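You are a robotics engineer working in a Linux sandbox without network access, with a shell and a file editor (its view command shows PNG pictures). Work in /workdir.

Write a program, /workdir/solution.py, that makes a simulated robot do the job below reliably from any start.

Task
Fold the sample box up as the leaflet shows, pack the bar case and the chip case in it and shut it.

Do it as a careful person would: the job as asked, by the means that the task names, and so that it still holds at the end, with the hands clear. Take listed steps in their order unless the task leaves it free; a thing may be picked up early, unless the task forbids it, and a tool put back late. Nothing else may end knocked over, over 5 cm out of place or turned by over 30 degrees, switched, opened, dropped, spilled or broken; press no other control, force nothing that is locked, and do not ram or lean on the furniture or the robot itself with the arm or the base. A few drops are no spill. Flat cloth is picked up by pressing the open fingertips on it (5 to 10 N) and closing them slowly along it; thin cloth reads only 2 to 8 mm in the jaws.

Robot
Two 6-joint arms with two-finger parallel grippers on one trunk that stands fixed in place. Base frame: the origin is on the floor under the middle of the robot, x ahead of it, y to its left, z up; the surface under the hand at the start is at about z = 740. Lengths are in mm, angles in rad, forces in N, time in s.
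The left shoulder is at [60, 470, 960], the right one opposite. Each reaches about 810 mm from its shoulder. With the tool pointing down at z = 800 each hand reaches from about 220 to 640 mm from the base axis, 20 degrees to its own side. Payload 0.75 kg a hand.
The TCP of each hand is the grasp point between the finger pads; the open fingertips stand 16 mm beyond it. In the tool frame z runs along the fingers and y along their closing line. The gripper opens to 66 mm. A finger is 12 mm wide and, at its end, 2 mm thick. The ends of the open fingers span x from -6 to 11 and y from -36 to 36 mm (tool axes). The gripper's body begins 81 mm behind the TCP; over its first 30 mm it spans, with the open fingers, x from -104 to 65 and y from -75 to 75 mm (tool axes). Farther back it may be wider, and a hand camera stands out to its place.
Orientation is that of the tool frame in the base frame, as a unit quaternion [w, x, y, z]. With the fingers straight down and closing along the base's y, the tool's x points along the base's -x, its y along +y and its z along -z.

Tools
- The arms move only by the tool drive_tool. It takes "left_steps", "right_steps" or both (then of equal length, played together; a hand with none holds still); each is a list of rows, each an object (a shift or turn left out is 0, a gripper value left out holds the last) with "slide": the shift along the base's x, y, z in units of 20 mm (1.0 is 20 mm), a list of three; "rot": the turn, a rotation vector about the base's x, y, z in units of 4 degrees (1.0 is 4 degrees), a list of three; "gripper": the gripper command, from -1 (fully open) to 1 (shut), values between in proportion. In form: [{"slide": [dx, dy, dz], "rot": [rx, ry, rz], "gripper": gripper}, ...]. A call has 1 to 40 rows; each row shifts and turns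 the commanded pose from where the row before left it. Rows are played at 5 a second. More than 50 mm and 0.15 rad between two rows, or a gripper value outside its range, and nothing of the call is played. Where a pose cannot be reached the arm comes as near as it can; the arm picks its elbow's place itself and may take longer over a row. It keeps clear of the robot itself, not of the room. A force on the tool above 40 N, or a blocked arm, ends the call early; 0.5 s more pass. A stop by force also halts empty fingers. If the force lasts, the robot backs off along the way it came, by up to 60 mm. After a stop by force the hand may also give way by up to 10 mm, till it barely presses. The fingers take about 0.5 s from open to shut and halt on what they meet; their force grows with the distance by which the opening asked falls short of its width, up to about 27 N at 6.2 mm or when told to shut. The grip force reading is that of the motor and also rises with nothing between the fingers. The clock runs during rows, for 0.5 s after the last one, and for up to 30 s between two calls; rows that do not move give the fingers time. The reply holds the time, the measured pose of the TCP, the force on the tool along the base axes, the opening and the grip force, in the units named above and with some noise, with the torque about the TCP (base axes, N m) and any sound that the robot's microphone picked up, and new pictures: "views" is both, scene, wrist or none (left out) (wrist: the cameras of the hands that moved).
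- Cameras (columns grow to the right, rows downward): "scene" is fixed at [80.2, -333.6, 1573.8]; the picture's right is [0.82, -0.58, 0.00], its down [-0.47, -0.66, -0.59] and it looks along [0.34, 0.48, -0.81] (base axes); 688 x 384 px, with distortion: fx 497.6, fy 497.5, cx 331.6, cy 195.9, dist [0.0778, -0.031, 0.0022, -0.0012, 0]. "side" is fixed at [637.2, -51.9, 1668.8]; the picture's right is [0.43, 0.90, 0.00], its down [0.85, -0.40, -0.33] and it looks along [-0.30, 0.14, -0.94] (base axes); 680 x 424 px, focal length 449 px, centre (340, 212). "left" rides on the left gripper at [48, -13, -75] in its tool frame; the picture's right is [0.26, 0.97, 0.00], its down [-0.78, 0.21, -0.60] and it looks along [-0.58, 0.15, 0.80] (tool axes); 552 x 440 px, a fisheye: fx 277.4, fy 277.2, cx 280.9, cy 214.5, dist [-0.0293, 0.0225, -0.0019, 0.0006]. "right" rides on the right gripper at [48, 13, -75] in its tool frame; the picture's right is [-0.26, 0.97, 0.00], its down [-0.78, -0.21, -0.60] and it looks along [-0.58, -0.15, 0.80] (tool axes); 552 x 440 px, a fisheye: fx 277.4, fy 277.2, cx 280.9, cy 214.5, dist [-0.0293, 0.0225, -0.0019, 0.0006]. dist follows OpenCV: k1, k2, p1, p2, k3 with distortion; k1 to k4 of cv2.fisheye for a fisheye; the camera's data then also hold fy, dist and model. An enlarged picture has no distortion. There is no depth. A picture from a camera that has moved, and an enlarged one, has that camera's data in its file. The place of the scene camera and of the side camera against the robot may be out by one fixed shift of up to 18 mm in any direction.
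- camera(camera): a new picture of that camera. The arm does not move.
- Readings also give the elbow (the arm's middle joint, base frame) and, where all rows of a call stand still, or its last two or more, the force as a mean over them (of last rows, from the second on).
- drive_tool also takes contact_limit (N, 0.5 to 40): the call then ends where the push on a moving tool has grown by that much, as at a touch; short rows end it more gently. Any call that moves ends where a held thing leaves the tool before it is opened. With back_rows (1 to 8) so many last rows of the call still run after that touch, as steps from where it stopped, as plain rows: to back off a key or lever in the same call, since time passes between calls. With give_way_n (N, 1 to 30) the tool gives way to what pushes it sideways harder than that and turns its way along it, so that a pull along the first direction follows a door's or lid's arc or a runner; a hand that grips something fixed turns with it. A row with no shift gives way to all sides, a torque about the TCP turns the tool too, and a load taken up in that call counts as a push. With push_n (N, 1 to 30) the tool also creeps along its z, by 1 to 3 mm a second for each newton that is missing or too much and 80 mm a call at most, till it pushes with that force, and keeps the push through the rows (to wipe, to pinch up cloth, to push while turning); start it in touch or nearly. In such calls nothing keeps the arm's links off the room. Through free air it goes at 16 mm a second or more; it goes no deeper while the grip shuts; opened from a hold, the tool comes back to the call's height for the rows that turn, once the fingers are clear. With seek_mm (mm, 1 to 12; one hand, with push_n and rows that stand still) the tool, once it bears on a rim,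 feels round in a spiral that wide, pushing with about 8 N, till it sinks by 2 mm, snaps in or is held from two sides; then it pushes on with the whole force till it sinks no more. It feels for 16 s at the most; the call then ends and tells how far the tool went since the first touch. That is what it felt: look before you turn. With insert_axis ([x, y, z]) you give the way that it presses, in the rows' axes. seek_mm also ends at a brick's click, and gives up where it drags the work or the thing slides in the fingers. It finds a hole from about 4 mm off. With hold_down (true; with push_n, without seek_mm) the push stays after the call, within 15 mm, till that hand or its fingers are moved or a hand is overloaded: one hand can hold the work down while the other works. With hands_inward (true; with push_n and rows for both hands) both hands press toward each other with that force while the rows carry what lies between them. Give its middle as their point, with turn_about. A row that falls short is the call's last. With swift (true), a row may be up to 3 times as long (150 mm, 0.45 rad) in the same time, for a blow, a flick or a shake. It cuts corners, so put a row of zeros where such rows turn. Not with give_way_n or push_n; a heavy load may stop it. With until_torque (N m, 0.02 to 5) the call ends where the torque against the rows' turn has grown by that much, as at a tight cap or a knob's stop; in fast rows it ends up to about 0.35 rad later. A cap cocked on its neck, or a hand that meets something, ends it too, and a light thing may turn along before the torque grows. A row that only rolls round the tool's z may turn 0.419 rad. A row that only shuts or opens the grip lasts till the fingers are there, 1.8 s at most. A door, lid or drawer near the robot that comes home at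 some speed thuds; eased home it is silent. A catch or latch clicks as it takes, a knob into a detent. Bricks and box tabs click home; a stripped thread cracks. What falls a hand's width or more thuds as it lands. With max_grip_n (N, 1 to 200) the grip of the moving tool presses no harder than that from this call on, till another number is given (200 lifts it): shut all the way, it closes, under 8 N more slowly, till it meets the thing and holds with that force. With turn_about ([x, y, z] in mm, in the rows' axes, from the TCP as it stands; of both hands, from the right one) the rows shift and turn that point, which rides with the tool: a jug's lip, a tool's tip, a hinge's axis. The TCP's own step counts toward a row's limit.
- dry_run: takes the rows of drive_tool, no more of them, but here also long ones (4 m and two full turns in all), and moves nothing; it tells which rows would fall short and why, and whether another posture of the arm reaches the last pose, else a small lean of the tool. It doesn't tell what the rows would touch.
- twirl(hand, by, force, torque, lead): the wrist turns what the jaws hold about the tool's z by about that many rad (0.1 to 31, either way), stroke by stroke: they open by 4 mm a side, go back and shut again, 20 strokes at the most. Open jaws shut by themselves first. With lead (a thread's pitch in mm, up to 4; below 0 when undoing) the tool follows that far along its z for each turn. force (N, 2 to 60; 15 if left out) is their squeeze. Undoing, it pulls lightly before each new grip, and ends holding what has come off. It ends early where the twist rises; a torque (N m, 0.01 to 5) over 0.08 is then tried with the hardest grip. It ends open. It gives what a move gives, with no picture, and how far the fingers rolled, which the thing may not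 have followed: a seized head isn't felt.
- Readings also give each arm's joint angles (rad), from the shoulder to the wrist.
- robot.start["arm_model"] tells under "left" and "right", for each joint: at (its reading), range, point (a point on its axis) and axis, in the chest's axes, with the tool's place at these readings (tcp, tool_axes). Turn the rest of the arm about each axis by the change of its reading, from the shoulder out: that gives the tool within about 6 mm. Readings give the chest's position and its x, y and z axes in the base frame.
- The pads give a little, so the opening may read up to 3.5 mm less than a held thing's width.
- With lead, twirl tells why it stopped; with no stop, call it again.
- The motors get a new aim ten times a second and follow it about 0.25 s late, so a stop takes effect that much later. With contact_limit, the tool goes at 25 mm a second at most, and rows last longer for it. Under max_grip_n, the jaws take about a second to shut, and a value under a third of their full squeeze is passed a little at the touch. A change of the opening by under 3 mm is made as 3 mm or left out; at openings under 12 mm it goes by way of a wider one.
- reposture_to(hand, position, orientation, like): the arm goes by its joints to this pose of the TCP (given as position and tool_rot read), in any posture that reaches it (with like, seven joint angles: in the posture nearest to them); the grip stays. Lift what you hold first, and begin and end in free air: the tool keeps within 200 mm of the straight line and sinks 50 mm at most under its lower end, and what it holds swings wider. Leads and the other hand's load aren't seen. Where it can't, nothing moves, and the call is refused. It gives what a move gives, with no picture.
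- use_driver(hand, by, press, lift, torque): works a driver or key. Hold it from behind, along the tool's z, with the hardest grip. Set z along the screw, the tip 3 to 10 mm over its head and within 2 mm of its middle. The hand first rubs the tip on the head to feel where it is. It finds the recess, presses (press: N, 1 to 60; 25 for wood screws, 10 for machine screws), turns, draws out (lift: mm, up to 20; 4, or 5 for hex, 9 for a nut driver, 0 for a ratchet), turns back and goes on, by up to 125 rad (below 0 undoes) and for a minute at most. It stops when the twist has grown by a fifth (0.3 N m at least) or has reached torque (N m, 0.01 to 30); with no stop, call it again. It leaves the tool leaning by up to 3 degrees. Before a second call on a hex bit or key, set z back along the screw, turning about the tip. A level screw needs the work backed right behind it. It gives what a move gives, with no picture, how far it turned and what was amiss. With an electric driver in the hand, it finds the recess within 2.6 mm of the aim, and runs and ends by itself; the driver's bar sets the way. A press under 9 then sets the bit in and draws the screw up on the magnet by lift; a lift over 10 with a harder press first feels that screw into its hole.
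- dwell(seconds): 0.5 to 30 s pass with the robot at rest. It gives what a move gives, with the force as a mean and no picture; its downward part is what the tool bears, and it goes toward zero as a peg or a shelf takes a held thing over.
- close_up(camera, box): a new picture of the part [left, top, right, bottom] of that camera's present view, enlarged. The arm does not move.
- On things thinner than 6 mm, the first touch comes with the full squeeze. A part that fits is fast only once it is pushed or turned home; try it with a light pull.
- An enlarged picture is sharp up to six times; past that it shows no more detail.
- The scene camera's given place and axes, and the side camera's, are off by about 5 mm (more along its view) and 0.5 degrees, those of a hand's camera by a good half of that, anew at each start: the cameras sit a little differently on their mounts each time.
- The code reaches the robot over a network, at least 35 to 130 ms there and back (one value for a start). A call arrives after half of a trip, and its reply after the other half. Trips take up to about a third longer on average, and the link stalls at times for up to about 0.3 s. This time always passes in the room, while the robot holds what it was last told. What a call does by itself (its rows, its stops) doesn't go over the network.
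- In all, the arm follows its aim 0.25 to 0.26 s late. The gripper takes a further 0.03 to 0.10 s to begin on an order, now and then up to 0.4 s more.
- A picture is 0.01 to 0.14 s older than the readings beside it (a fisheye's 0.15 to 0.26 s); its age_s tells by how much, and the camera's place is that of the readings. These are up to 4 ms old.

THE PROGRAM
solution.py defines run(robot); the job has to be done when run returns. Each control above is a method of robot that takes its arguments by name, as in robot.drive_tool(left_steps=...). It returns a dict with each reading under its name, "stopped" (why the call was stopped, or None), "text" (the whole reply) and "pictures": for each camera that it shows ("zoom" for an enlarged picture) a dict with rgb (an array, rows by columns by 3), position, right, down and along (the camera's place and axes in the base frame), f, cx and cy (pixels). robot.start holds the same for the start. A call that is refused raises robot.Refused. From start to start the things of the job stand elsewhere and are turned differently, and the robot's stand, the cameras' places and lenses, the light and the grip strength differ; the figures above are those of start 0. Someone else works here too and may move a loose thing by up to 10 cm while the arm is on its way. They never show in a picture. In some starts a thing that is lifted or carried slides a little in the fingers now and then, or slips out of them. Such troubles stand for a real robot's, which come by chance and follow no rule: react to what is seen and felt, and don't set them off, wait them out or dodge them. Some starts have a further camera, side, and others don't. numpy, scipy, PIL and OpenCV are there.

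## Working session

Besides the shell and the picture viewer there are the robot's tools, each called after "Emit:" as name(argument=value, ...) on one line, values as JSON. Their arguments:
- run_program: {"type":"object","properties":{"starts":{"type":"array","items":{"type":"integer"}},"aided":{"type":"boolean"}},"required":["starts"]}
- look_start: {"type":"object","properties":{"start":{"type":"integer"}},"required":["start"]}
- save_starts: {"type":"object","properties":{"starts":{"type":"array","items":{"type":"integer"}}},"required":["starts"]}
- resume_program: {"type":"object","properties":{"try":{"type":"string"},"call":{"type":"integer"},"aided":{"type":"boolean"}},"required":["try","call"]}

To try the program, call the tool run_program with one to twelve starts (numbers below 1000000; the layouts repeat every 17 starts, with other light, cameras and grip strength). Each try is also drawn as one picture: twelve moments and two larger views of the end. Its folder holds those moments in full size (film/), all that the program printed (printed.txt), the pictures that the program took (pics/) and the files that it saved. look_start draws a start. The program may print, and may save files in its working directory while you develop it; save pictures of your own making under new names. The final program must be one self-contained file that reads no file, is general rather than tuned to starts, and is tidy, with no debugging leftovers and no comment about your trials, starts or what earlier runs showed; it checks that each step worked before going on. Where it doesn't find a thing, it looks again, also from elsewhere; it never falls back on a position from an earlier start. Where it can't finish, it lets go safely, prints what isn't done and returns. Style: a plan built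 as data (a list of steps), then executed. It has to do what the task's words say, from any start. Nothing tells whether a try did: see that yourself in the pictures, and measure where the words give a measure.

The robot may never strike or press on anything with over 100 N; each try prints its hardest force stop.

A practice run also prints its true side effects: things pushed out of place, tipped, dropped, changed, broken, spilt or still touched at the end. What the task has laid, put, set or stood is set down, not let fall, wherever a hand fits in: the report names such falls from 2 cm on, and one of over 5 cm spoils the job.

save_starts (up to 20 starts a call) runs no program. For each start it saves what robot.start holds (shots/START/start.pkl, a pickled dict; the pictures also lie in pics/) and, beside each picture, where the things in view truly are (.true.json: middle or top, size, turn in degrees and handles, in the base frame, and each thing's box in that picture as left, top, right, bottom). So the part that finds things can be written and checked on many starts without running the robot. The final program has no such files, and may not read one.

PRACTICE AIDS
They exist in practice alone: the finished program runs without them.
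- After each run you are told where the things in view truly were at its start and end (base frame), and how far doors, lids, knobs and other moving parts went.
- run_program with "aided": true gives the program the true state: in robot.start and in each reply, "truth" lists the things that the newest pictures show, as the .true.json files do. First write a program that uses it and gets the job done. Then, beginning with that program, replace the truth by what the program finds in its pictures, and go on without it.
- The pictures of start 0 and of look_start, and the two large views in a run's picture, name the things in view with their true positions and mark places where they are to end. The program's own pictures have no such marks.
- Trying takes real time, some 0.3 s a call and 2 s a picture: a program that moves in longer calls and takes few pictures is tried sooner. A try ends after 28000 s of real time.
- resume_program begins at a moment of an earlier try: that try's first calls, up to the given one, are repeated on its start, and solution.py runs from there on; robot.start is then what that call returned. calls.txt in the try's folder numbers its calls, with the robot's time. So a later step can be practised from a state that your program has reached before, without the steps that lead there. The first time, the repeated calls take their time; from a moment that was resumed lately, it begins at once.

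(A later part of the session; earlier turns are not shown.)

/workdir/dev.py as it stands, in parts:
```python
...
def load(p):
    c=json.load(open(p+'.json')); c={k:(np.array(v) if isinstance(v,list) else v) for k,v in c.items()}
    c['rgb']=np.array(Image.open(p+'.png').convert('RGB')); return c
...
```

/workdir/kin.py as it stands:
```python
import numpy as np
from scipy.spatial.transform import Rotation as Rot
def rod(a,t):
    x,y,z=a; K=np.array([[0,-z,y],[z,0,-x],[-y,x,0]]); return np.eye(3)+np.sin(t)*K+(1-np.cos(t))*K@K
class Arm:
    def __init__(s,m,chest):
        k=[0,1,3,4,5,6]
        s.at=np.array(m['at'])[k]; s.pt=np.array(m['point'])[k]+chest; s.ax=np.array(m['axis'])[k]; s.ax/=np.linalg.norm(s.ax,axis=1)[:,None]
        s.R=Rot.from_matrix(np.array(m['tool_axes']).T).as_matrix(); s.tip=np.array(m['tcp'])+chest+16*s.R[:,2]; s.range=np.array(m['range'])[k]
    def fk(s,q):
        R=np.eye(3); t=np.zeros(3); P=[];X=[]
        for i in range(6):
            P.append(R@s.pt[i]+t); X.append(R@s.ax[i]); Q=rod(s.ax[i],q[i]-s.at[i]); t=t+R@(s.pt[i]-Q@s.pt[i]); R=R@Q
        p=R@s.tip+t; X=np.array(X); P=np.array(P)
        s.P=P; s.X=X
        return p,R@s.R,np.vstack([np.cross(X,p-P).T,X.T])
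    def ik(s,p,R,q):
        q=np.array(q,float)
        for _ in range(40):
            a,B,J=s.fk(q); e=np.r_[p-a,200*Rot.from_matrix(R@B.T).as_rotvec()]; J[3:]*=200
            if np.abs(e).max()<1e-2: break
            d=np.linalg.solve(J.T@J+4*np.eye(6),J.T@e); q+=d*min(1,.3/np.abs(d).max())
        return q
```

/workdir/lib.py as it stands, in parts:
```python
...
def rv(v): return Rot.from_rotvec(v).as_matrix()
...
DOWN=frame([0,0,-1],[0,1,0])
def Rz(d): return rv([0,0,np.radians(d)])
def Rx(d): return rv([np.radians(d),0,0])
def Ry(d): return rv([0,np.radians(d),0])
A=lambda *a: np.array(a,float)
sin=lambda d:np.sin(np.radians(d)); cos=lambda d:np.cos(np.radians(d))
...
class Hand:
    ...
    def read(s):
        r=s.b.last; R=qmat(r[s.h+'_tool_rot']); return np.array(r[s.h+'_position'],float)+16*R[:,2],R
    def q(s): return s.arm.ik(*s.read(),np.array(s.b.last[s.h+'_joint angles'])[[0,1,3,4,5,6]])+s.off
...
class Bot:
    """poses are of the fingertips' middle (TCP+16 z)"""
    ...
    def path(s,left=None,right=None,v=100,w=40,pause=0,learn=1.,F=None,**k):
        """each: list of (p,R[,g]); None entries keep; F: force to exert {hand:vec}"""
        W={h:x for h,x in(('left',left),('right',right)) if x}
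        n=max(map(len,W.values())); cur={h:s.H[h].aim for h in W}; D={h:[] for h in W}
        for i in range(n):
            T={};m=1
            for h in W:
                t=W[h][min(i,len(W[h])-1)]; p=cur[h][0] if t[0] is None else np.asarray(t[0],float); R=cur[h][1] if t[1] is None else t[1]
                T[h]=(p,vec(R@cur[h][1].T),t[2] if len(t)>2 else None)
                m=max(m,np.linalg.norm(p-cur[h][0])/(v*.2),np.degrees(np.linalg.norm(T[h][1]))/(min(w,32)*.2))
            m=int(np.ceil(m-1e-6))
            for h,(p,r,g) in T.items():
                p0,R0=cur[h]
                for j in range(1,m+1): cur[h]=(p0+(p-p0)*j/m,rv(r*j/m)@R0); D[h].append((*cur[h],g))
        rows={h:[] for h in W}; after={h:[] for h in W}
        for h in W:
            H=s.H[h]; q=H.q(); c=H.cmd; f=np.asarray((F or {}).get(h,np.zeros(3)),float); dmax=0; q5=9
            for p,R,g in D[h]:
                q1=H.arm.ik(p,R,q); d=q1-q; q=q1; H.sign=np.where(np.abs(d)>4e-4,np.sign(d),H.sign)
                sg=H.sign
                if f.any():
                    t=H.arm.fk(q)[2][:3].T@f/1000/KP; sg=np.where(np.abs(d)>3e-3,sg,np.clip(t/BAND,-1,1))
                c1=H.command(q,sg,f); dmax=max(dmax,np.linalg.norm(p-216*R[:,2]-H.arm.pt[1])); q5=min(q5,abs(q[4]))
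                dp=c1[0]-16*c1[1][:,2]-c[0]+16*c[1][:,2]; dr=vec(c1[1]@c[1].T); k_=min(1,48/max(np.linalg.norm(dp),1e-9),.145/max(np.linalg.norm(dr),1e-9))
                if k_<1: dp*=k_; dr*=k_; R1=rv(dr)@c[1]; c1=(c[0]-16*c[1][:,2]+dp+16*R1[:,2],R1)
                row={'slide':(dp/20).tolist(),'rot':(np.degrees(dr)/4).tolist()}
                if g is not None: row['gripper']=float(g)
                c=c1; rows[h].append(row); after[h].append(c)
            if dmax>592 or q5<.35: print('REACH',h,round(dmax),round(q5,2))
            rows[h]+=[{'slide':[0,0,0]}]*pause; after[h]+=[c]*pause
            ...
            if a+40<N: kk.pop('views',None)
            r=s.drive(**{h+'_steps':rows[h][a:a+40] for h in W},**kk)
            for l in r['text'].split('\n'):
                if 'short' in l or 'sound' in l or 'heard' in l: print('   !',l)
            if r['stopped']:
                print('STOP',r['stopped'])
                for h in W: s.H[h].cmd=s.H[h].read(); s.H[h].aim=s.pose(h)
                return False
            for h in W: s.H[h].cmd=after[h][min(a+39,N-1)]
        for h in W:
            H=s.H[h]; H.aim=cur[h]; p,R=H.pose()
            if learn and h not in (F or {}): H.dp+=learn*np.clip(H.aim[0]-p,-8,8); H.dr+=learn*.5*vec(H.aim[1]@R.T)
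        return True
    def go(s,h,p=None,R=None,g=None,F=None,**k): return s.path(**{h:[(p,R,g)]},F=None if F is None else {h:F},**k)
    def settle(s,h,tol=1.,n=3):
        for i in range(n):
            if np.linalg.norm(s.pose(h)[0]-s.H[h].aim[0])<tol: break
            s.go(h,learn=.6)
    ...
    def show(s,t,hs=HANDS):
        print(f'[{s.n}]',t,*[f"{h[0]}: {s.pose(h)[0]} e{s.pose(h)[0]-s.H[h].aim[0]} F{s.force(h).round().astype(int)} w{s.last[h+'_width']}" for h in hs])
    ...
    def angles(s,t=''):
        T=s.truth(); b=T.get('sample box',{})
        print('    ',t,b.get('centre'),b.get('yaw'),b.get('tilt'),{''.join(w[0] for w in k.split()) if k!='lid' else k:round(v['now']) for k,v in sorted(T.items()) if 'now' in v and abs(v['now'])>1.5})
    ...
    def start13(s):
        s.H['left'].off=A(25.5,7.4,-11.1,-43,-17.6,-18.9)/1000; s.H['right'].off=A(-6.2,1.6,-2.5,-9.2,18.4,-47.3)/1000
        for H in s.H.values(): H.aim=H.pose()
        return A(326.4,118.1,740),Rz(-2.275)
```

Emit:
run_program(starts=[13], aided=true)

```text
start 13: the program ran to its end; ended at 61 s after 44 calls; force stops 0; side effects: sample box front is still touched; picture: runs/014_start13/film.png
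truly, at the start (base frame, mm): sample box middle [324.0, 120.0, 741.0], turned -2.0 degrees; bar case middle [367.0, -175.0, 748.0], turned -153.0 degrees; sample box inside top [324.0, 122.0, 743.0], turned -2.0 degrees; chip case middle [540.0, -120.0, 748.0], turned -175.0 degrees; sample box inner wall middle [320.0, -30.0, 741.0], turned to -0.0 degrees (shut 90.0, open 0.0); sample box wall top middle [321.0, 2.0, 741.0], turned to -0.0 degrees (shut 90.0, open 0.0); sample box front wall middle [322.0, 35.0, 741.0], turned to -0.0 degrees (shut 90.0, open 0.0); sample box left side middle [224.0, 123.0, 741.0], turned to -0.0 degrees (shut 90.0, open 0.0); sample box left front ear middle [221.0, 41.0, 741.0], turned to -0.0 degrees (shut 90.0, open 0.0); sample box right front ear middle [422.0, 35.0, 741.0], turned to -0.0 degrees (shut 90.0, open 0.0); sample box left back ear middle [226.0, 206.0, 741.0], turned to 0.0 degrees (shut 90.0, open 0.0); sample box back wall middle [327.0, 206.0, 741.0], turned to -0.0 degrees (shut 90.0, open 0.0); sample box right side middle [425.0, 117.0, 741.0], turned to -0.0 degrees (shut 90.0, open 0.0); sample box right back ear middle [427.0, 200.0, 741.0], turned to 0.0 degrees (shut 90.0, open 0.0); sample box left lid wing middle [243.0, 292.0, 741.0], turned to 0.0 degrees (shut 90.0, open 0.0); sample box lid middle [330.0, 286.0, 741.0], turned to -0.0 degrees (shut 90.0, open 0.0)
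truly, at the end (base frame, mm): sample box middle [325.0, 128.0, 742.0], turned -1.0 degrees; bar case middle [367.0, -175.0, 748.0], turned -153.0 degrees; sample box inside top [325.0, 130.0, 743.0], turned -1.0 degrees; chip case middle [540.0, -120.0, 748.0], turned -175.0 degrees; sample box front wall middle [324.0, 42.0, 741.0], turned to 0.2 degrees (shut 90.0, open 0.0); sample box wall top middle [323.0, 10.0, 741.0], turned to 0.4 degrees (shut 90.0, open 0.0); sample box right side middle [425.0, 127.0, 742.0], turned to -0.0 degrees (shut 90.0, open 0.0); sample box inner wall middle [323.0, -22.0, 742.0], turned to 0.0 degrees (shut 90.0, open 0.0); sample box left front ear middle [223.0, 46.0, 742.0], turned to 0.4 degrees (shut 90.0, open 0.0); sample box right back ear middle [426.0, 209.0, 742.0], turned to -0.0 degrees (shut 90.0, open 0.0); sample box right front ear middle [424.0, 44.0, 742.0], turned to 0.2 degrees (shut 90.0, open 0.0); sample box left side middle [224.0, 129.0, 742.0], turned to 0.0 degrees (shut 90.0, open 0.0); sample box back wall middle [326.0, 214.0, 742.0], turned to -0.4 degrees (shut 90.0, open 0.0); sample box right lid wing middle [414.0, 296.0, 742.0], turned to -0.0 degrees (shut 90.0, open 0.0); sample box lid middle [327.0, 294.0, 742.0], turned to 0.1 degrees (shut 90.0, open 0.0); sample box left back ear middle [225.0, 212.0, 742.0], turned to -0.0 degrees (shut 90.0, open 0.0)
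truly, parts that move: sample box inner wall turns from 90 (shut) to 0 (open) degrees: -0 at the start, -0 to -0 on the way, 0 at the end; sample box wall top turns from 90 (shut) to 0 (open) degrees: -0 at the start, -0 to 0.4 on the way, 0.4 at the end; sample box front wall turns from 90 (shut) to 0 (open) degrees: -0 at the start, -0 to 0.3 on the way, 0.2 at the end; sample box left side turns from 90 (shut) to 0 (open) degrees: -0 at the start, -0 to -0 on the way, 0 at the end; sample box left front ear turns from 90 (shut) to 0 (open) degrees: -0 at the start, -0 to 0.4 on the way, 0.4 at the end; sample box right front ear turns from 90 (shut) to 0 (open) degrees: -0 at the start, -0 to 0.2 on the way, 0.2 at the end; sample box left back ear turns from 90 (shut) to 0 (open) degrees: 0 at the start, 0 to 0 on the way, -0 at the end; sample box back wall turns from 90 (shut) to 0 (open) degrees: -0 at the start, -0.5 to -0 on the way, -0.4 at the end
[18] touch r: [306.2  40.1 743.7] e[ 3.2  6.1 16.7] F[-2 -6 19] w66.0
[21] above l: [434.7 131.1 762. ] e[ 0.5 -0.7  0.1] F[-14  10   2] w66.0 r: [306.2  40.2 743.7] e[ 3.1  6.2 16.7] F[-5 -9 16] w66.0
[27] touch l: [435.5 130.5 754.5] e[ 1.4 -1.3  3.5] F[0 0 9] w65.1
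tip z 0.5451029980415569
[28] 132 l: [432.1 131.7 754.8] e[ 3.  -0.3  0.6] F[ 15 -10  -3] w66.0 r: [306.3  40.2 743.7] e[ 3.2  6.3 16.7] F[-3 -8 17] w66.0
[29] 129 l: [429.8 132.1 754.7] e[ 3.7 -0.1  0.5] F[ 15 -10  -2] w66.0 r: [306.3  40.2 743.7] e[ 3.2  6.3 16.7] F[-3 -7 16] w66.0
[30] 127 l: [428.7 132.2 754.8] e[ 4.5 -0.1  0.6] F[ 17 -10  -4] w66.0 r: [306.2  40.3 743.7] e[ 3.1  6.4 16.7] F[-3 -6 17] w66.0
[31] 125 l: [428.4 132.3 754.7] e[6.3 0.  0.5] F[ 18 -10  -4] w66.0 r: [306.2  40.3 743.8] e[ 3.1  6.4 16.8] F[-2 -7 18] w66.0
[32] 4 l: [428.5 132.7 755.9] e[ 6.9  0.4 -2. ] F[17 -9 -5] w66.0
      [327.0, 126.0, 742.0] -2.0 0 {}
[33] 10 l: [426.1 135.3 762.8] e[ 5.1  3.  -0.7] F[ 8 -1 -4] w66.0
      [325.0, 127.0, 742.0] -1.0 0 {'rs': 7}
[34] 20 l: [419.8 131.3 770.1] e[ 0.9 -1.1 -2.4] F[13 -8 -5] w66.0
      [325.0, 128.0, 742.0] -1.0 0 {}
[35] 30 l: [415.4 130.  779.5] e[ 0.3 -2.6 -1.4] F[14 -9 -4] w66.0
      [325.0, 128.0, 742.0] -1.0 0 {}
[36] 60 l: [394.1 131.3 791.8] e[ 1.9 -2.2 -2. ] F[13 -8 -3] w66.0
      [325.0, 128.0, 742.0] -1.0 0 {}
[37] 60 l: [394.  131.4 791.8] e[ 1.8 -2.1 -2. ] F[10 -8 -3] w66.0
      [325.0, 128.0, 742.0] -1.0 0 {}
[38] back l: [412.2 130.6 771.1] e[ 0.9 -2.1  1.4] F[-11   8   3] w66.0
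      [325.0, 128.0, 742.0] -1.0 0 {}
[39] 90 l: [372.5 131.2 800. ] e[ 2.6 -3.2 -0.5] F[12 -9 -3] w66.0
      [325.0, 128.0, 742.0] -1.0 0 {}
[40] back l: [413.5 132.  770.8] e[ 2.2 -0.7  1.1] F[-11   8   2] w66.0
      [325.0, 128.0, 742.0] -1.0 0 {}
[41] 120 l: [349.4 133.5 794.6] e[ 2.2 -1.8 -0.5] F[10 -9 -3] w66.0
      [325.0, 128.0, 742.0] -1.0 0 {}
[42] back l: [412.3 131.3 770.3] e[ 1.  -1.4  0.6] F[-12   7   2] w66.0
      [325.0, 128.0, 742.0] -1.0 0 {}
[43] 140 l: [336.5 133.9 784.6] e[ 1.5 -1.8 -0.7] F[10 -7 -5] w66.0
      [325.0, 128.0, 742.0] -1.0 0 {}
[44] back l: [414.1 131.7 771.4] e[ 2.7 -1.   1.7] F[-11   8   2] w66.0
      [325.0, 128.0, 742.0] -1.0 0 {}
```

```bash
cd /workdir; python3 - <<'E'
s=open('lib.py').read()
s=s.replace("            for h in W: s.H[h].cmd=after[h][min(a+39,N-1)]\n","""            for h in W:
                H=s.H[h]; H.cmd=after[h][min(a+39,N-1)]
                s.log.append(dict(h=h,cmd=H.cmd,read=H.read(),q=H.q()-H.off,F=r[h+'_wrist_force'],M=r[h+'_moment'],n=s.n,sign=H.sign.copy())); pickle.dump((s.log,s.model),open('log.pkl','wb'))
""")
open('lib.py','w').write(s)
E
cat > solution.py <<'E'
import sys; sys.path.insert(0,'/workdir')
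from lib import *
def run(robot):
    b=Bot(robot); o,Q=b.start13(); rng=np.random.default_rng(0)
    for p,R in((A(330,-60,740),DOWN),(A(420,-250,740),Rx(25)@Rz(-90)@DOWN)):
        b.go('right',p+A(0,0,60),R,1,v=150); b.go('right',p+A(0,0,10),pause=1)
        for i in range(8): b.go('right',p+A(0,0,15)+rng.uniform(-8,8,3),rv(rng.normal(0,.05,3))@R,pause=2,learn=0)
        b.go('right',p+A(0,0,10),R,pause=1)
        for z in (0,-2,-4,-7,-10): b.go('right',p+A(0,0,z),pause=2,learn=0); b.show(z,['right'])
        for d in((3,0),(6,0),(0,0),(-3,0),(-6,0),(0,0),(0,3),(0,6),(0,12),(0,0),(0,-6),(0,-12)): b.go('right',p+A(*d,-10),pause=2,learn=0); b.show(d,['right'])
        b.go('right',p+A(0,0,60),learn=0)
E
cat > stiff.py <<'E'
import sys,pickle
from lib import *
log,model=pickle.load(open(sys.argv[1]+'/log.pkl','rb'))
X=[];Y=[];G=[]
for d in log:
    a=Arm(model[d['h']],A(0,0,960)); qc=a.ik(*d['cmd'],d['q']); p,R,J=a.fk(d['q']); c=p-110*R[:,2]; g=-np.cross(a.X,c-a.P)[:,2]/1000
    F=np.array(d['F']); M=np.array(d['M'])+np.cross(-16*R[:,2],F)/1000
    t=-(J[:3].T@F/1000+J[3:].T@M); X.append(qc-d['q']); Y.append(t); G.append(g)
    print(d['n'],(qc-d['q'])*1000,np.round(t,2).tolist())
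X,Y,G=map(np.array,(X,Y,G))
for i in range(6):
    B=np.c_[X[:,i],np.ones(len(X)),G[:,i]]; k=np.linalg.lstsq(B,Y[:,i],rcond=1e-6)[0]; print(i,k.round(2).tolist(),np.std(B@k-Y[:,i]).round(3))
E
```

```text
(no output)
```

Emit:
run_program(starts=[13])

```text
start 13: the program ran to its end; ended at 79 s after 58 calls; force stops 5, the hardest at 44 N; side effects: none; picture: runs/015_start13/film.png
truly, at the start (base frame, mm): sample box middle [324.0, 120.0, 741.0], turned -2.0 degrees; bar case middle [367.0, -175.0, 748.0], turned -153.0 degrees; sample box inside top [324.0, 122.0, 743.0], turned -2.0 degrees; chip case middle [540.0, -120.0, 748.0], turned -175.0 degrees; sample box inner wall middle [320.0, -30.0, 741.0], turned to -0.0 degrees (shut 90.0, open 0.0); sample box wall top middle [321.0, 2.0, 741.0], turned to -0.0 degrees (shut 90.0, open 0.0); sample box front wall middle [322.0, 35.0, 741.0], turned to -0.0 degrees (shut 90.0, open 0.0); sample box left side middle [224.0, 123.0, 741.0], turned to -0.0 degrees (shut 90.0, open 0.0); sample box left front ear middle [221.0, 41.0, 741.0], turned to -0.0 degrees (shut 90.0, open 0.0); sample box right front ear middle [422.0, 35.0, 741.0], turned to -0.0 degrees (shut 90.0, open 0.0); sample box left back ear middle [226.0, 206.0, 741.0], turned to 0.0 degrees (shut 90.0, open 0.0); sample box back wall middle [327.0, 206.0, 741.0], turned to -0.0 degrees (shut 90.0, open 0.0); sample box right side middle [425.0, 117.0, 741.0], turned to -0.0 degrees (shut 90.0, open 0.0); sample box right back ear middle [427.0, 200.0, 741.0], turned to 0.0 degrees (shut 90.0, open 0.0); sample box left lid wing middle [243.0, 292.0, 741.0], turned to 0.0 degrees (shut 90.0, open 0.0); sample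 box lid middle [330.0, 286.0, 741.0], turned to -0.0 degrees (shut 90.0, open 0.0)
truly, at the end (base frame, mm): sample box middle [326.0, 124.0, 742.0], turned -1.0 degrees; bar case middle [367.0, -175.0, 748.0], turned -153.0 degrees; sample box inside top [326.0, 126.0, 743.0], turned -1.0 degrees; chip case middle [540.0, -120.0, 748.0], turned -175.0 degrees; sample box inner wall middle [322.0, -26.0, 742.0], turned to -0.0 degrees (shut 90.0, open 0.0); sample box wall top middle [323.0, 6.0, 742.0], turned to -0.0 degrees (shut 90.0, open 0.0); sample box right front ear middle [424.0, 39.0, 742.0], turned to 0.0 degrees (shut 90.0, open 0.0); sample box front wall middle [324.0, 38.0, 742.0], turned to 0.0 degrees (shut 90.0, open 0.0); sample box left side middle [225.0, 127.0, 742.0], turned to 0.0 degrees (shut 90.0, open 0.0); sample box left front ear middle [223.0, 44.0, 742.0], turned to 0.0 degrees (shut 90.0, open 0.0); sample box left back ear middle [227.0, 209.0, 742.0], turned to 0.0 degrees (shut 90.0, open 0.0); sample box back wall middle [328.0, 210.0, 741.0], turned to 0.0 degrees (shut 90.0, open 0.0); sample box right side middle [426.0, 122.0, 742.0], turned to 0.1 degrees (shut 90.0, open 0.0); sample box right back ear middle [428.0, 204.0, 742.0], turned to 0.0 degrees (shut 90.0, open 0.0); sample box left lid wing middle [243.0, 295.0, 742.0], turned to 0.0 degrees (shut 90.0, open 0.0); sample box lid middle [330.0, 290.0, 742.0], turned to 0.0 degrees (shut 90.0, open 0.0)
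truly, parts that move: sample box inner wall turns from 90 (shut) to 0 (open) degrees: -0 at the start, -0 to -0 on the way, -0 at the end; sample box wall top turns from 90 (shut) to 0 (open) degrees: -0 at the start, -0 to -0 on the way, -0 at the end; sample box front wall turns from 90 (shut) to 0 (open) degrees: -0 at the start, -0 to -0 on the way, 0 at the end; sample box left side turns from 90 (shut) to 0 (open) degrees: -0 at the start, -0 to -0 on the way, 0 at the end; sample box left front ear turns from 90 (shut) to 0 (open) degrees: -0 at the start, -0 to -0 on the way, 0 at the end; sample box right front ear turns from 90 (shut) to 0 (open) degrees: -0 at the start, -0 to -0 on the way, 0 at the end; sample box left back ear turns from 90 (shut) to 0 (open) degrees: 0 at the start, 0 to 0 on the way, 0 at the end; sample box back wall turns from 90 (shut) to 0 (open) degrees: -0 at the start, -0 to -0 on the way, 0 at the end
 6.8 13. ] F[-4 -8 12] w0.0
[23] (0, 3) r: [334.9 -53.2 742.9] e[ 4.9  3.8 12.9] F[ -8 -14  16] w0.0
[24] (0, 6) r: [335.7 -51.4 743.1] e[ 5.7  2.6 13.1] F[ -7 -16  17] w0.0
[25] (0, 12) r: [337.2 -46.6 742.9] e[ 7.2  1.4 12.9] F[ -7 -16  18] w0.0
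[26] (0, 0) r: [334.2 -51.5 743.3] e[ 4.2  8.5 13.3] F[ 6 12  3] w0.0
[27] (0, -6) r: [333.3 -52.6 742.9] e[ 3.3 13.4 12.9] F[ 6 15 13] w0.0
[28] (0, -12) r: [331.9 -59.8 740.1] e[ 1.9 12.2 10.1] F[ 5 14 11] w0.0
[41] 0 r: [ 418.6 -250.4  741.2] e[-1.4 -0.4  1.2] F[0 0 9] w0.0
[42] -2 r: [ 418.9 -250.4  741.1] e[-1.1 -0.4  3.1] F[-16  -7  16] w0.0
[43] -4 r: [ 419.  -250.3  741. ] e[-1.  -0.3  5. ] F[-17 -10  20] w0.0
[44] -7 r: [ 419.5 -250.3  740.7] e[-0.5 -0.3  7.7] F[-20 -12  29] w0.0
STOP stopped in row 3 (right hand): the force on the tool passed its limit at 40 N (the readings are from after the stop); the commanded pose is now the measured one
[45] -10 r: [ 422.  -249.8  741.3] e[0. 0. 0.] F[ 2  1 -2] w0.0
STOP stopped in row 3 (right hand): the force on the tool passed its limit at 41 N (the readings are from after the stop); the commanded pose is now the measured one
[46] (3, 0) r: [ 423.4 -249.7  741.2] e[0. 0. 0.] F[-1 -2  6] w2.4
STOP stopped in row 3 (right hand): the force on the tool passed its limit at 44 N (the readings are from after the stop); the commanded pose is now the measured one
[47] (6, 0) r: [ 426.6 -249.   741.1] e[0. 0. 0.] F[ 0 -2  4] w5.5
[48] (0, 0) r: [ 427.3 -248.8  740.9] e[ 7.3  1.2 10.9] F[ -6 -12  31] w6.4
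[49] (-3, 0) r: [ 427.1 -248.7  741.1] e[10.1  1.3 11.1] F[ -1 -11  30] w5.7
[50] (-6, 0) r: [ 426.8 -248.8  741.1] e[12.8  1.2 11.1] F[ 2 -8 26] w5.1
[51] (0, 0) r: [ 427.4 -248.8  741.1] e[ 7.4  1.2 11.1] F[-18 -16  29] w6.4
STOP stopped in row 3 (right hand): the force on the tool passed its limit at 40 N (the readings are from after the stop); the commanded pose is now the measured one
[52] (0, 3) r: [ 429.5 -248.6  742. ] e[0. 0. 0.] F[4 1 0] w6.2
[53] (0, 6) r: [ 430.1 -247.7  741.6] e[10.1 -3.7 11.6] F[ -6 -16  30] w7.0
STOP stopped in row 3 (right hand): the force on the tool passed its limit at 44 N (the readings are from after the stop); the commanded pose is now the measured one
[54] (0, 12) r: [ 431.4 -246.7  742.2] e[0. 0. 0.] F[2 1 0] w6.2
[55] (0, 0) r: [ 431.1 -246.5  741.7] e[11.1  3.5 11.7] F[ 3 -4 24] w5.9
[56] (0, -6) r: [ 430.5 -246.8  741.7] e[10.5  9.2 11.7] F[ 1  9 16] w5.1
[57] (0, -12) r: [ 429.9 -247.6  741.5] e[ 9.9 14.4 11.5] F[ 5 13 14] w5.1
```

```bash
cd /workdir; python3 stiff.py $(ls -d runs/015*)
```

```text
1 [  0.1  14.2 -21.    7.2  -3.1  -1.8] [0.05, -1.18, -3.25, -0.01, -2.13, -0.0]
2 [ -4.5  24.1 -19.8   5.4   5.3  -4.5] [0.11, 1.77, 1.48, -0.05, 0.28, -0.05]
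3 [ -3.6 -16.6 -13.1   4.6   0.5  -7. ] [-0.06, -0.15, 2.45, -0.12, 1.58, -0.08]
4 [  0.5  22.1 -37.6   4.5  18.9  -4.6] [0.56, -1.19, -3.47, 0.06, -2.01, -0.0]
5 [ -6.4 -16.5 -22.4   8.2   9.5 -13.6] [0.56, -0.08, 2.78, 0.28, 1.86, 0.03]
6 [ -6.5 -15.1 -21.4  11.6   8.6 -10.1] [-0.13, -0.34, 2.73, 0.01, 1.74, 0.02]
7 [ -2.6  24.2 -40.8   2.6  23.6  -5.3] [-0.0, -0.75, -3.21, -0.15, -1.93, -0.04]
8 [ -9.3  20.3 -19.5   9.2   6.9 -11.6] [-0.17, 1.79, 1.62, -0.08, 0.39, -0.03]
9 [  2.7 -19.7 -11.9  -4.2   1.7  -3.5] [0.16, -0.6, 2.74, -0.02, 1.86, -0.04]
10 [ -1.3  18.9 -31.5  -0.6  16.3   1.6] [-0.34, -1.29, -3.3, 0.0, -1.82, -0.03]
11 [  0.3 -20.6 -14.8   3.    4.8   1.5] [0.09, -0.05, 3.01, -0.05, 2.01, -0.02]
12 [ -3.5  24.4 -18.9   2.1   6.3   1.8] [-0.29, 5.16, 3.51, -0.17, 0.5, 0.0]
13 [  1.5  27.4 -30.6  -1.5   4.6   0.7] [-0.44, 1.82, -1.39, -0.17, -1.81, 0.01]
14 [  1.3  32.1 -16.8  -0.7   4.9  -2.6] [-0.16, 6.92, 3.31, -0.09, -0.14, -0.03]
15 [  0.3  36.7 -29.    1.    2.    2. ] [0.06, 5.27, 0.25, -0.08, -1.89, -0.01]
16 [ -3.6  42.4 -12.8  -2.6  -3.3   5.4] [-0.51, 10.04, 4.56, -0.15, -0.48, 0.09]
17 [ -8.8  43.  -31.3   0.3   2.3  -6.2] [-0.7, 5.7, -1.72, -0.2, -3.29, 0.04]
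18 [-11.4  42.8 -31.8  -3.4  10.2  -2.5] [-1.29, 5.29, -1.66, -0.54, -2.95, 0.02]
19 [  1.6  42.4 -14.4   3.   17.6   2. ] [0.2, 9.76, 7.19, -0.05, 1.6, 0.02]
20 [ 6.3 38.6 -5.7  8.4 19.7  2.6] [1.71, 9.23, 7.52, 0.47, 2.21, 0.03]
21 [10.7 34.8  2.3  8.7 15.6  0.8] [1.92, 9.28, 8.59, 0.44, 2.83, -0.03]
22 [  0.4  41.  -26.7   9.2  17.7 -16.3] [0.43, 4.18, -0.25, 0.06, -1.46, -0.01]
23 [  3.8  40.4 -26.2   9.3   5.9 -11. ] [0.71, 5.06, -1.82, 0.09, -2.97, -0.07]
24 [  7.   40.5 -26.1   8.5   2.8  -7.5] [1.1, 5.28, -1.98, 0.29, -3.2, -0.0]
25 [  9.8  40.6 -28.4  10.7   5.6   4.7] [1.46, 5.55, -1.81, 0.47, -3.2, 0.09]
26 [ -5.4   3.3  -9.3   2.9  13.7 -11. ] [-0.52, 4.14, 5.64, -0.19, 2.45, -0.02]
27 [-12.   35.9   0.2  -3.6  18.5 -12.8] [-1.38, 9.75, 9.3, -0.72, 3.18, -0.13]
28 [-14.1  33.6  -5.5  -1.7  23.5  -8. ] [-1.65, 8.25, 8.09, -0.64, 2.78, -0.03]
29 [  1.4 -23.6 -23.7   1.6  14.3  -3.7] [0.46, -2.04, -1.27, 0.12, 0.02, 0.0]
30 [ -9.7 -13.    1.5  39.4  -5.5 -39.8] [0.97, -0.17, 2.64, -0.15, 1.51, 0.05]
31 [ -9.1  26.3 -22.5  34.8   7.8 -46.5] [-0.38, 0.79, -0.93, 0.09, -0.95, 0.02]
32 [ -1.4 -11.4 -21.4  21.5  10.  -23.7] [0.25, -2.14, -1.55, 0.32, 0.07, -0.01]
33 [-11.2  -5.9  -7.8  39.5   4.4 -48.7] [0.53, -0.24, 2.23, -0.24, 0.94, 0.06]
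34 [ -7.7  28.3 -25.7  27.7  14.8 -37.2] [-0.36, -0.2, -2.45, 0.26, -1.03, -0.06]
35 [ -4.2  -3.3 -28.4  30.2   7.4 -33.5] [0.18, -2.46, -1.71, 0.3, -0.07, -0.0]
36 [-12.2  24.8 -21.5  34.2  10.4 -37.6] [-0.92, -0.09, -2.28, 0.34, -1.14, 0.05]
37 [-12.1  -7.8  -6.7  40.1   8.9 -49.3] [0.47, -0.55, 2.2, -0.3, 1.12, 0.07]
38 [ -3.6  25.1 -21.2  21.9  11.6 -25.6] [-0.33, -0.58, -2.68, 0.43, -1.01, -0.05]
39 [ -9.6  26.   -9.2  28.1   4.7 -37.1] [0.06, 1.77, 1.92, -0.4, 0.07, 0.01]
40 [ -3.4 -10.4 -15.8  36.3   3.4 -44.3] [-0.12, -2.02, -1.07, 0.23, 0.06, 0.0]
41 [ -9.5  34.7 -10.   37.3   3.4 -46.4] [-0.01, 3.41, 1.52, -0.27, -0.39, 0.05]
42 [ -8.6  39.6 -26.5  40.4   0.1 -45.2] [-0.65, 2.95, -4.25, 0.5, -2.87, -0.07]
43 [ -8.8  44.7 -26.5  45.6  -3.2 -51.7] [-0.02, 4.14, -4.37, 0.6, -3.08, -0.09]
44 [ -5.8  49.8 -24.5  47.7 -12.8 -49.9] [0.04, 7.04, -3.96, 0.65, -3.75, 0.01]
48 [  9.9  47.5   3.5  14.2 -16.2 -12.3] [2.89, 10.36, 1.63, 0.03, -1.89, 0.06]
49 [ 13.3  45.7   5.3  -7.4 -12.4   8.9] [3.4, 11.08, 3.73, -0.35, -1.03, 0.07]
50 [ 14.9  44.6   7.3 -17.2  -6.3  10.6] [2.87, 10.26, 4.7, -0.68, -0.56, 0.04]
51 [  7.8  51.1 -19.2  -0.6   1.2  -1.5] [2.06, 7.42, -3.47, 0.74, -2.89, -0.16]
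53 [ 24.7  49.1   2.5  14.9 -19.2  -5.1] [4.48, 10.1, 1.37, 0.28, -1.24, 0.07]
55 [ 11.3  44.2   4.8 -26.  -14.2  21.5] [1.98, 10.12, 5.31, -1.08, -1.0, 0.01]
56 [ -9.7  42.3  11.6 -28.1  -9.9   3.2] [-2.68, 7.73, 5.0, -1.77, -1.71, -0.22]
57 [-23.1  39.7  16.5 -32.3  -7.9  -3.4] [-3.54, 7.96, 6.79, -2.25, -1.55, -0.22]
58 [  6.7 -21.1 -13.3  -5.6   5.5   8.6] [0.12, -2.16, -1.79, 0.46, 0.19, -0.02]
0 [132.31, 0.51, 0.0] 0.699
1 [144.52, -2.0, 5.17] 2.664
2 [275.51, -9.35, 66.43] 1.705
3 [20.34, -0.12, 13.17] 0.394
4 [52.4, -0.63, 22.66] 1.694
5 [-0.35, -0.0, 4540.65] 0.064
```

```bash
cd /workdir
cat > solution.py <<'E'
import sys; sys.path.insert(0,'/workdir')
from lib import *
def run(robot):
    b=Bot(robot); o,Q=b.start13()
    RR=Q@Rx(20)@Rz(-90)@DOWN
    b.go('left',A(420,250,900),Q@Rz(90)@DOWN,v=150)
    b.go('right',o+Q@A(-25,-40,25),RR,-1,pause=1,v=150); b.go('right',o+Q@A(-25,-40,7),pause=1); b.settle('right'); b.show('above')
    b.go('right',pause=5,learn=0,push_n=20,insert_axis=[0,0,-1],hold_down=True); b.show('hold'); print(b.last['text'])
    RL=Q@Ry(25)@Rz(90)@DOWN; ty=RL[:,1]*np.sign(RL[2,1])
    def F(u,z,v=35): return o+Q@A(u,v,z)+33*ty-3*RL[:,0]
    arc=lambda t,r: F(71.5+r*cos(t)+1.2*sin(t),1.5+r*sin(t)-1.2*cos(t))
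    b.go('left',F(137,60),RL,-1); b.go('left',F(137,8),pause=1); b.settle('left'); b.show('above')
    b.go('left',F(137,0),learn=0,v=30); b.go('left',F(128,0),learn=0,v=30); b.show('edge')
    k=dict(push_n=6,insert_axis=(Q@A(-1,0,0)).tolist(),learn=0,views='wrist')
    b.go('left',pause=5,**k); b.show('push'); print(b.last['text']); b.angles()
    for z in(5,10,15,20,30):
        b.go('left',F(128,z),v=15,**k); b.show(z,['left']); b.angles()
E
```

```text
(no output)
```

Emit:
run_program(starts=[13], aided=true)

```text
start 13: the program ran to its end; ended at 28 s after 18 calls; force stops 0; side effects: sample box is still touched; picture: runs/016_start13/film.png
truly, at the start (base frame, mm): sample box middle [324.0, 120.0, 741.0], turned -2.0 degrees; bar case middle [367.0, -175.0, 748.0], turned -153.0 degrees; sample box inside top [324.0, 122.0, 743.0], turned -2.0 degrees; chip case middle [540.0, -120.0, 748.0], turned -175.0 degrees; sample box inner wall middle [320.0, -30.0, 741.0], turned to -0.0 degrees (shut 90.0, open 0.0); sample box wall top middle [321.0, 2.0, 741.0], turned to -0.0 degrees (shut 90.0, open 0.0); sample box front wall middle [322.0, 35.0, 741.0], turned to -0.0 degrees (shut 90.0, open 0.0); sample box left side middle [224.0, 123.0, 741.0], turned to -0.0 degrees (shut 90.0, open 0.0); sample box left front ear middle [221.0, 41.0, 741.0], turned to -0.0 degrees (shut 90.0, open 0.0); sample box right front ear middle [422.0, 35.0, 741.0], turned to -0.0 degrees (shut 90.0, open 0.0); sample box left back ear middle [226.0, 206.0, 741.0], turned to 0.0 degrees (shut 90.0, open 0.0); sample box back wall middle [327.0, 206.0, 741.0], turned to -0.0 degrees (shut 90.0, open 0.0); sample box right side middle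 [425.0, 117.0, 741.0], turned to -0.0 degrees (shut 90.0, open 0.0); sample box right back ear middle [427.0, 200.0, 741.0], turned to 0.0 degrees (shut 90.0, open 0.0); sample box left lid wing middle [243.0, 292.0, 741.0], turned to 0.0 degrees (shut 90.0, open 0.0); sample box lid middle [330.0, 286.0, 741.0], turned to -0.0 degrees (shut 90.0, open 0.0)
truly, at the end (base frame, mm): sample box middle [326.0, 130.0, 741.0], turned -1.0 degrees; bar case middle [367.0, -175.0, 748.0], turned -153.0 degrees; sample box inside top [326.0, 132.0, 743.0], turned -1.0 degrees; chip case middle [540.0, -120.0, 748.0], turned -175.0 degrees; sample box front wall middle [325.0, 44.0, 741.0], turned to 0.0 degrees (shut 90.0, open 0.0); sample box right side middle [426.0, 129.0, 742.0], turned to 0.3 degrees (shut 90.0, open 0.0); sample box wall top middle [324.0, 12.0, 742.0], turned to -0.0 degrees (shut 90.0, open 0.0); sample box right back ear middle [427.0, 211.0, 742.0], turned to 0.1 degrees (shut 90.0, open 0.0); sample box left side middle [225.0, 131.0, 741.0], turned to 0.1 degrees (shut 90.0, open 0.0); sample box left front ear middle [224.0, 49.0, 742.0], turned to 0.0 degrees (shut 90.0, open 0.0); sample box back wall middle [327.0, 216.0, 742.0], turned to 0.0 degrees (shut 90.0, open 0.0); sample box inner wall middle [324.0, -20.0, 742.0], turned to -0.0 degrees (shut 90.0, open 0.0); sample box right front ear middle [425.0, 46.0, 742.0], turned to 0.0 degrees (shut 90.0, open 0.0); sample box left back ear middle [226.0, 214.0, 742.0], turned to 0.0 degrees (shut 90.0, open 0.0); sample box right lid wing middle [415.0, 298.0, 742.0], turned to -0.0 degrees (shut 90.0, open 0.0); sample box lid middle [328.0, 296.0, 742.0], turned to -0.0 degrees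 (shut 90.0, open 0.0)
truly, parts that move: sample box inner wall turns from 90 (shut) to 0 (open) degrees: -0 at the start, -0 to -0 on the way, -0 at the end; sample box wall top turns from 90 (shut) to 0 (open) degrees: -0 at the start, -0 to -0 on the way, -0 at the end; sample box front wall turns from 90 (shut) to 0 (open) degrees: -0 at the start, -0 to -0 on the way, 0 at the end; sample box left side turns from 90 (shut) to 0 (open) degrees: -0 at the start, -0 to 0.1 on the way, 0.1 at the end; sample box left front ear turns from 90 (shut) to 0 (open) degrees: -0 at the start, -0 to -0 on the way, 0 at the end; sample box right front ear turns from 90 (shut) to 0 (open) degrees: -0 at the start, -0 to -0 on the way, 0 at the end; sample box left back ear turns from 90 (shut) to 0 (open) degrees: 0 at the start, 0 to 0 on the way, 0 at the end; sample box back wall turns from 90 (shut) to 0 (open) degrees: -0 at the start, -0 to -0 on the way, 0 at the end
t_joint angles: [0.527, 0.297, 0.0, 1.67, 0.028, 1.211, 2.108]
left_elbow: [185.0, 397.0, 1230.2]
right_position: [300.8, 86.5, 760.7]
right_tool_rot: [-0.137, 0.723, 0.66, 0.149]
right_wrist_force: [-5.5, -13.2, 14.6]
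right_mean force: [-2.38, -5.01, 5.89]
right_still pressing with: 20
right_moment: [-0.26, 0.54, 0.29]
right_width: 66.0
right_grip_force: 0.1
right_joint angles: [1.115, 0.911, 0.0, 1.196, 0.234, 0.663, 2.62]
right_elbow: [180.2, -224.1, 1096.9]
right joints allow a turn about the tool's z of: [0.349, -5.585]
chest position: [0.1, -0.3, 960.1]
chest axes: [[1.0, 0.0, 0.0002], [0.0, 1.0, 0.0002], [-0.0002, -0.0002, 1.0]]
[10] above l: [434.1 151.5 761.7] e[-0.8 -0.3 -0.3] F[-14   9   2] w66.0 r: [305.2  92.2 744.5] e[ 5.4 13.1 -2.5] F[ -6 -13  21] w66.0
[12] edge l: [429.4 154.3 754.4] e[3.4 2.1 0.4] F[18 -9 -4] w66.0 r: [305.6  93.  744.3] e[ 5.7 13.9 -2.7] F[ -7 -15  21] w66.0
[13] push l: [428.4 156.  754.2] e[2.5 3.8 0.2] F[15 -4  1] w66.0 r: [305.4  93.4 744.3] e[ 5.5 14.3 -2.7] F[ -4 -11  21] w66.0
time_s: 21.7
left_position: [434.4, 161.0, 773.3]
left_tool_rot: [0.167, 0.698, -0.68, -0.149]
left_wrist_force: [14.8, -4.0, 1.1]
left_mean force: [12.94, -3.81, 2.58]
left_moment: [-0.05, -0.4, 0.04]
left_width: 66.0
left_grip_force: 0.3
left_joint angles: [0.581, 0.969, 0.0, 1.042, 0.269, 1.503, 2.108]
left_elbow: [295.2, 316.0, 1081.0]
right_position: [302.3, 91.4, 760.6]
right_tool_rot: [-0.143, 0.722, 0.658, 0.157]
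right_wrist_force: [-4.3, -11.2, 21.4]
right_mean force: [-4.49, -11.14, 21.23]
right_still pressing with: 20
right_moment: [-0.31, 0.83, 0.42]
right_width: 66.0
right_grip_force: 0.0
right_joint angles: [1.115, 0.918, 0.0, 1.187, 0.246, 0.648, 2.611]
right_elbow: [180.9, -223.0, 1094.9]
left joints allow a turn about the tool's z of: [5.061, -0.873]
chest position: [0.1, -0.3, 960.1]
chest axes: [[1.0, 0.0, 0.0001], [0.0, 1.0, 0.0003], [-0.0001, -0.0003, 1.0]]
      [326.0, 128.0, 741.0] -2.0 0 {}
[14] 5 l: [422.6 153.5 761.8] e[-3.3  1.3  2.8] F[12 -8 -6] w66.0
      [325.0, 129.0, 741.0] -1.0 0 {}
[15] 10 l: [415.2 152.8 766.2] e[-10.7   0.6   2.2] F[11 -7 -4] w66.0
      [325.0, 130.0, 741.0] -1.0 0 {}
[16] 15 l: [409.5 154.8 772.5] e[-16.5   2.7   3.6] F[13 -8 -4] w66.0
      [325.0, 130.0, 741.0] -1.0 0 {}
[17] 20 l: [404.6 154.1 777.5] e[-21.4   1.9   3.6] F[12 -8 -4] w66.0
      [326.0, 130.0, 741.0] -1.0 0 {}
[18] 30 l: [392.5 156.3 788.4] e[-33.5   4.1   4.4] F[12 -7 -4] w66.0
      [326.0, 130.0, 741.0] -1.0 0 {}
```

```bash
cd /workdir; cat > stiff.py <<'E'
import sys,pickle
from lib import *
log,model=pickle.load(open(sys.argv[1]+'/log.pkl','rb'))
for name in('pinv','first3','damped','wrist'):
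  X=[];Y=[]
  for d in log:
    a=Arm(model[d['h']],A(0,0,960)); qc=a.ik(*d['cmd'],d['q']); p,R,J=a.fk(d['q']); c=p-110*R[:,2]; g=-np.cross(a.X,c-a.P)[:,2]/1000
    tcp=p-16*R[:,2]; Jp=np.cross(a.X,tcp-a.P).T/1000
    if name=='pinv': M=np.linalg.pinv(Jp.T)
    if name=='first3': M=np.c_[np.linalg.inv(Jp[:,:3].T),np.zeros((3,3))]
    if name=='wrist': M=np.c_[np.linalg.inv(np.cross(a.X,a.P[4]-a.P)[:3]/1000),np.zeros((3,3))]
    if name=='damped': JJ=np.r_[Jp,a.X.T*.1]; M=np.linalg.solve(JJ@JJ.T+1e-3*np.eye(6),JJ)[:3]
    dq=qc-d['q']; X.append(-np.c_[M*dq,M[:,1:5]*g[1:5],M[:,1:3]]); Y.append(d['F'])
  X=np.vstack(X);Y=np.ravel(Y); k=np.linalg.lstsq(X,Y,rcond=1e-6)[0]; print(name,k,np.std(X@k-Y).round(2),np.std(Y))
for d in log[:28]: print(d['n'],d['F'],d['M'])
E
python3 stiff.py runs/015*
```

```text
pinv [    214.3     152.1     275.1      33.7     243.3 -288830.2      12.7      11.3    -240.5     106.3      -4.8       2.2] 3.66 10.354192324020511
first3 [142.7 137.6 142.   -0.    0.   -0.   -0.1  38.5   0.    0.    0.5  -5.2] 5.08 10.354192324020511
damped [ 204.2  151.8  137.8    7.7   14.4  -69.8  -18.4    9.5  -88.9 -154.1    9.1    1.7] 4.35 10.354192324020511
wrist [130.  130.6 124.9  -0.    0.   -0.   -3.6  30.3   0.    0.    2.4  -3.4] 4.94 10.354192324020511
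1 [-4.9, -7.8, 0.9] [-0.23, 0.19, 0.0]
2 [1.5, 2.1, 3.1] [-0.19, 0.17, -0.05]
3 [5.0, 8.1, -3.5] [-0.21, 0.21, -0.08]
4 [-5.0, -9.9, 1.4] [0.2, -0.06, 0.01]
5 [6.9, 8.2, -3.7] [-0.24, 0.11, 0.02]
6 [5.5, 9.0, -4.4] [-0.26, 0.1, 0.02]
7 [-5.9, -9.0, 2.0] [0.23, -0.05, -0.03]
8 [1.3, 2.7, 2.9] [-0.2, 0.1, -0.02]
9 [6.3, 9.4, -4.8] [-0.21, 0.19, -0.03]
10 [-6.3, -8.2, 0.9] [0.17, -0.19, -0.04]
11 [6.3, 9.5, -4.1] [-0.18, 0.19, -0.02]
12 [1.7, 3.7, 9.5] [-0.25, 0.25, 0.01]
13 [-4.9, -6.0, 7.4] [-0.23, 0.21, 0.01]
14 [-0.4, 0.1, 14.4] [-0.17, 0.1, -0.03]
15 [-4.1, -6.6, 14.6] [-0.31, 0.34, 0.0]
16 [-1.1, -0.2, 21.4] [-0.37, 0.3, 0.1]
17 [-9.9, -12.9, 18.3] [-0.15, 0.13, 0.04]
18 [-10.7, -11.9, 16.7] [0.18, 0.12, 0.03]
19 [5.2, 7.2, 16.6] [-0.22, 0.31, 0.03]
20 [8.6, 6.9, 14.3] [0.0, 0.08, 0.03]
21 [11.1, 10.2, 13.1] [-0.12, 0.23, -0.02]
22 [-4.1, -7.9, 11.5] [0.2, -0.04, -0.01]
23 [-7.6, -14.1, 16.3] [0.12, 0.03, -0.07]
24 [-7.4, -15.5, 17.1] [0.1, 0.02, 0.0]
25 [-6.7, -16.1, 17.5] [0.12, 0.02, 0.09]
26 [6.3, 11.8, 3.4] [-0.22, 0.11, -0.02]
27 [6.2, 15.2, 13.4] [-0.08, 0.25, -0.12]
28 [5.0, 13.9, 11.2] [-0.12, 0.2, -0.02]
```

```bash
cd /workdir; sed -i 's/^KP=.*/KP=A(150,300,230,70,50,15)/; s/np.clip(t\/BAND,-1,1))/.7*np.clip(t\/BAND*2,-1,1))/' lib.py
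cat > solution.py <<'E'
import sys; sys.path.insert(0,'/workdir')
from lib import *
def run(robot):
    b=Bot(robot); o,Q=b.start13()
    RR=Q@Rx(20)@Rz(-90)@DOWN
    b.go('left',A(420,250,900),Q@Rz(90)@DOWN,v=150)
    b.go('right',o+Q@A(-25,-40,25),RR,-1,pause=1,v=150); b.go('right',o+Q@A(-25,-40,7),pause=1); b.settle('right'); b.show('above')
    b.go('right',o+Q@A(-25,-40,3),pause=1,F=[0,0,-22],views='wrist'); b.show('hold'); b.angles()
    RL=Q@Ry(25)@Rz(90)@DOWN; ty=RL[:,1]*np.sign(RL[2,1])
    def F(u,z,v=35): return o+Q@A(u,v,z)+33*ty-3*RL[:,0]
    arc=lambda t,r: F(71.5+r*cos(t)+1.2*sin(t),1.5+r*sin(t)-1.2*cos(t))
    b.go('left',F(137,60),RL,-1); b.go('left',F(137,8),pause=1); b.settle('left'); b.show('above')
    b.go('left',F(137,0),learn=0,v=30); b.go('left',F(129.5,0),learn=0,v=30); b.show('edge')
    b.go('left',F(120,0),learn=0,v=30,views='wrist'); b.show('push'); b.angles()
    b.path(left=[(arc(t,r),None) for t,r in((20,48),(40,46),(60,45),(90,45))],v=150,learn=0,views='wrist'); b.show(90); b.angles()
    last=90
    for top in(90,120,140):
        b.path(left=[(arc(t,45),None) for t in range(last,top+1,10)],v=60,learn=0,views='wrist'); b.show(top,['left']); b.angles()
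        b.path(left=[(arc(t,45),None) for t in range(top,19,-10)],v=60,learn=0,views='wrist'); b.show('back',['left']); b.angles(); last=20
E
```

```text
(no output)
```

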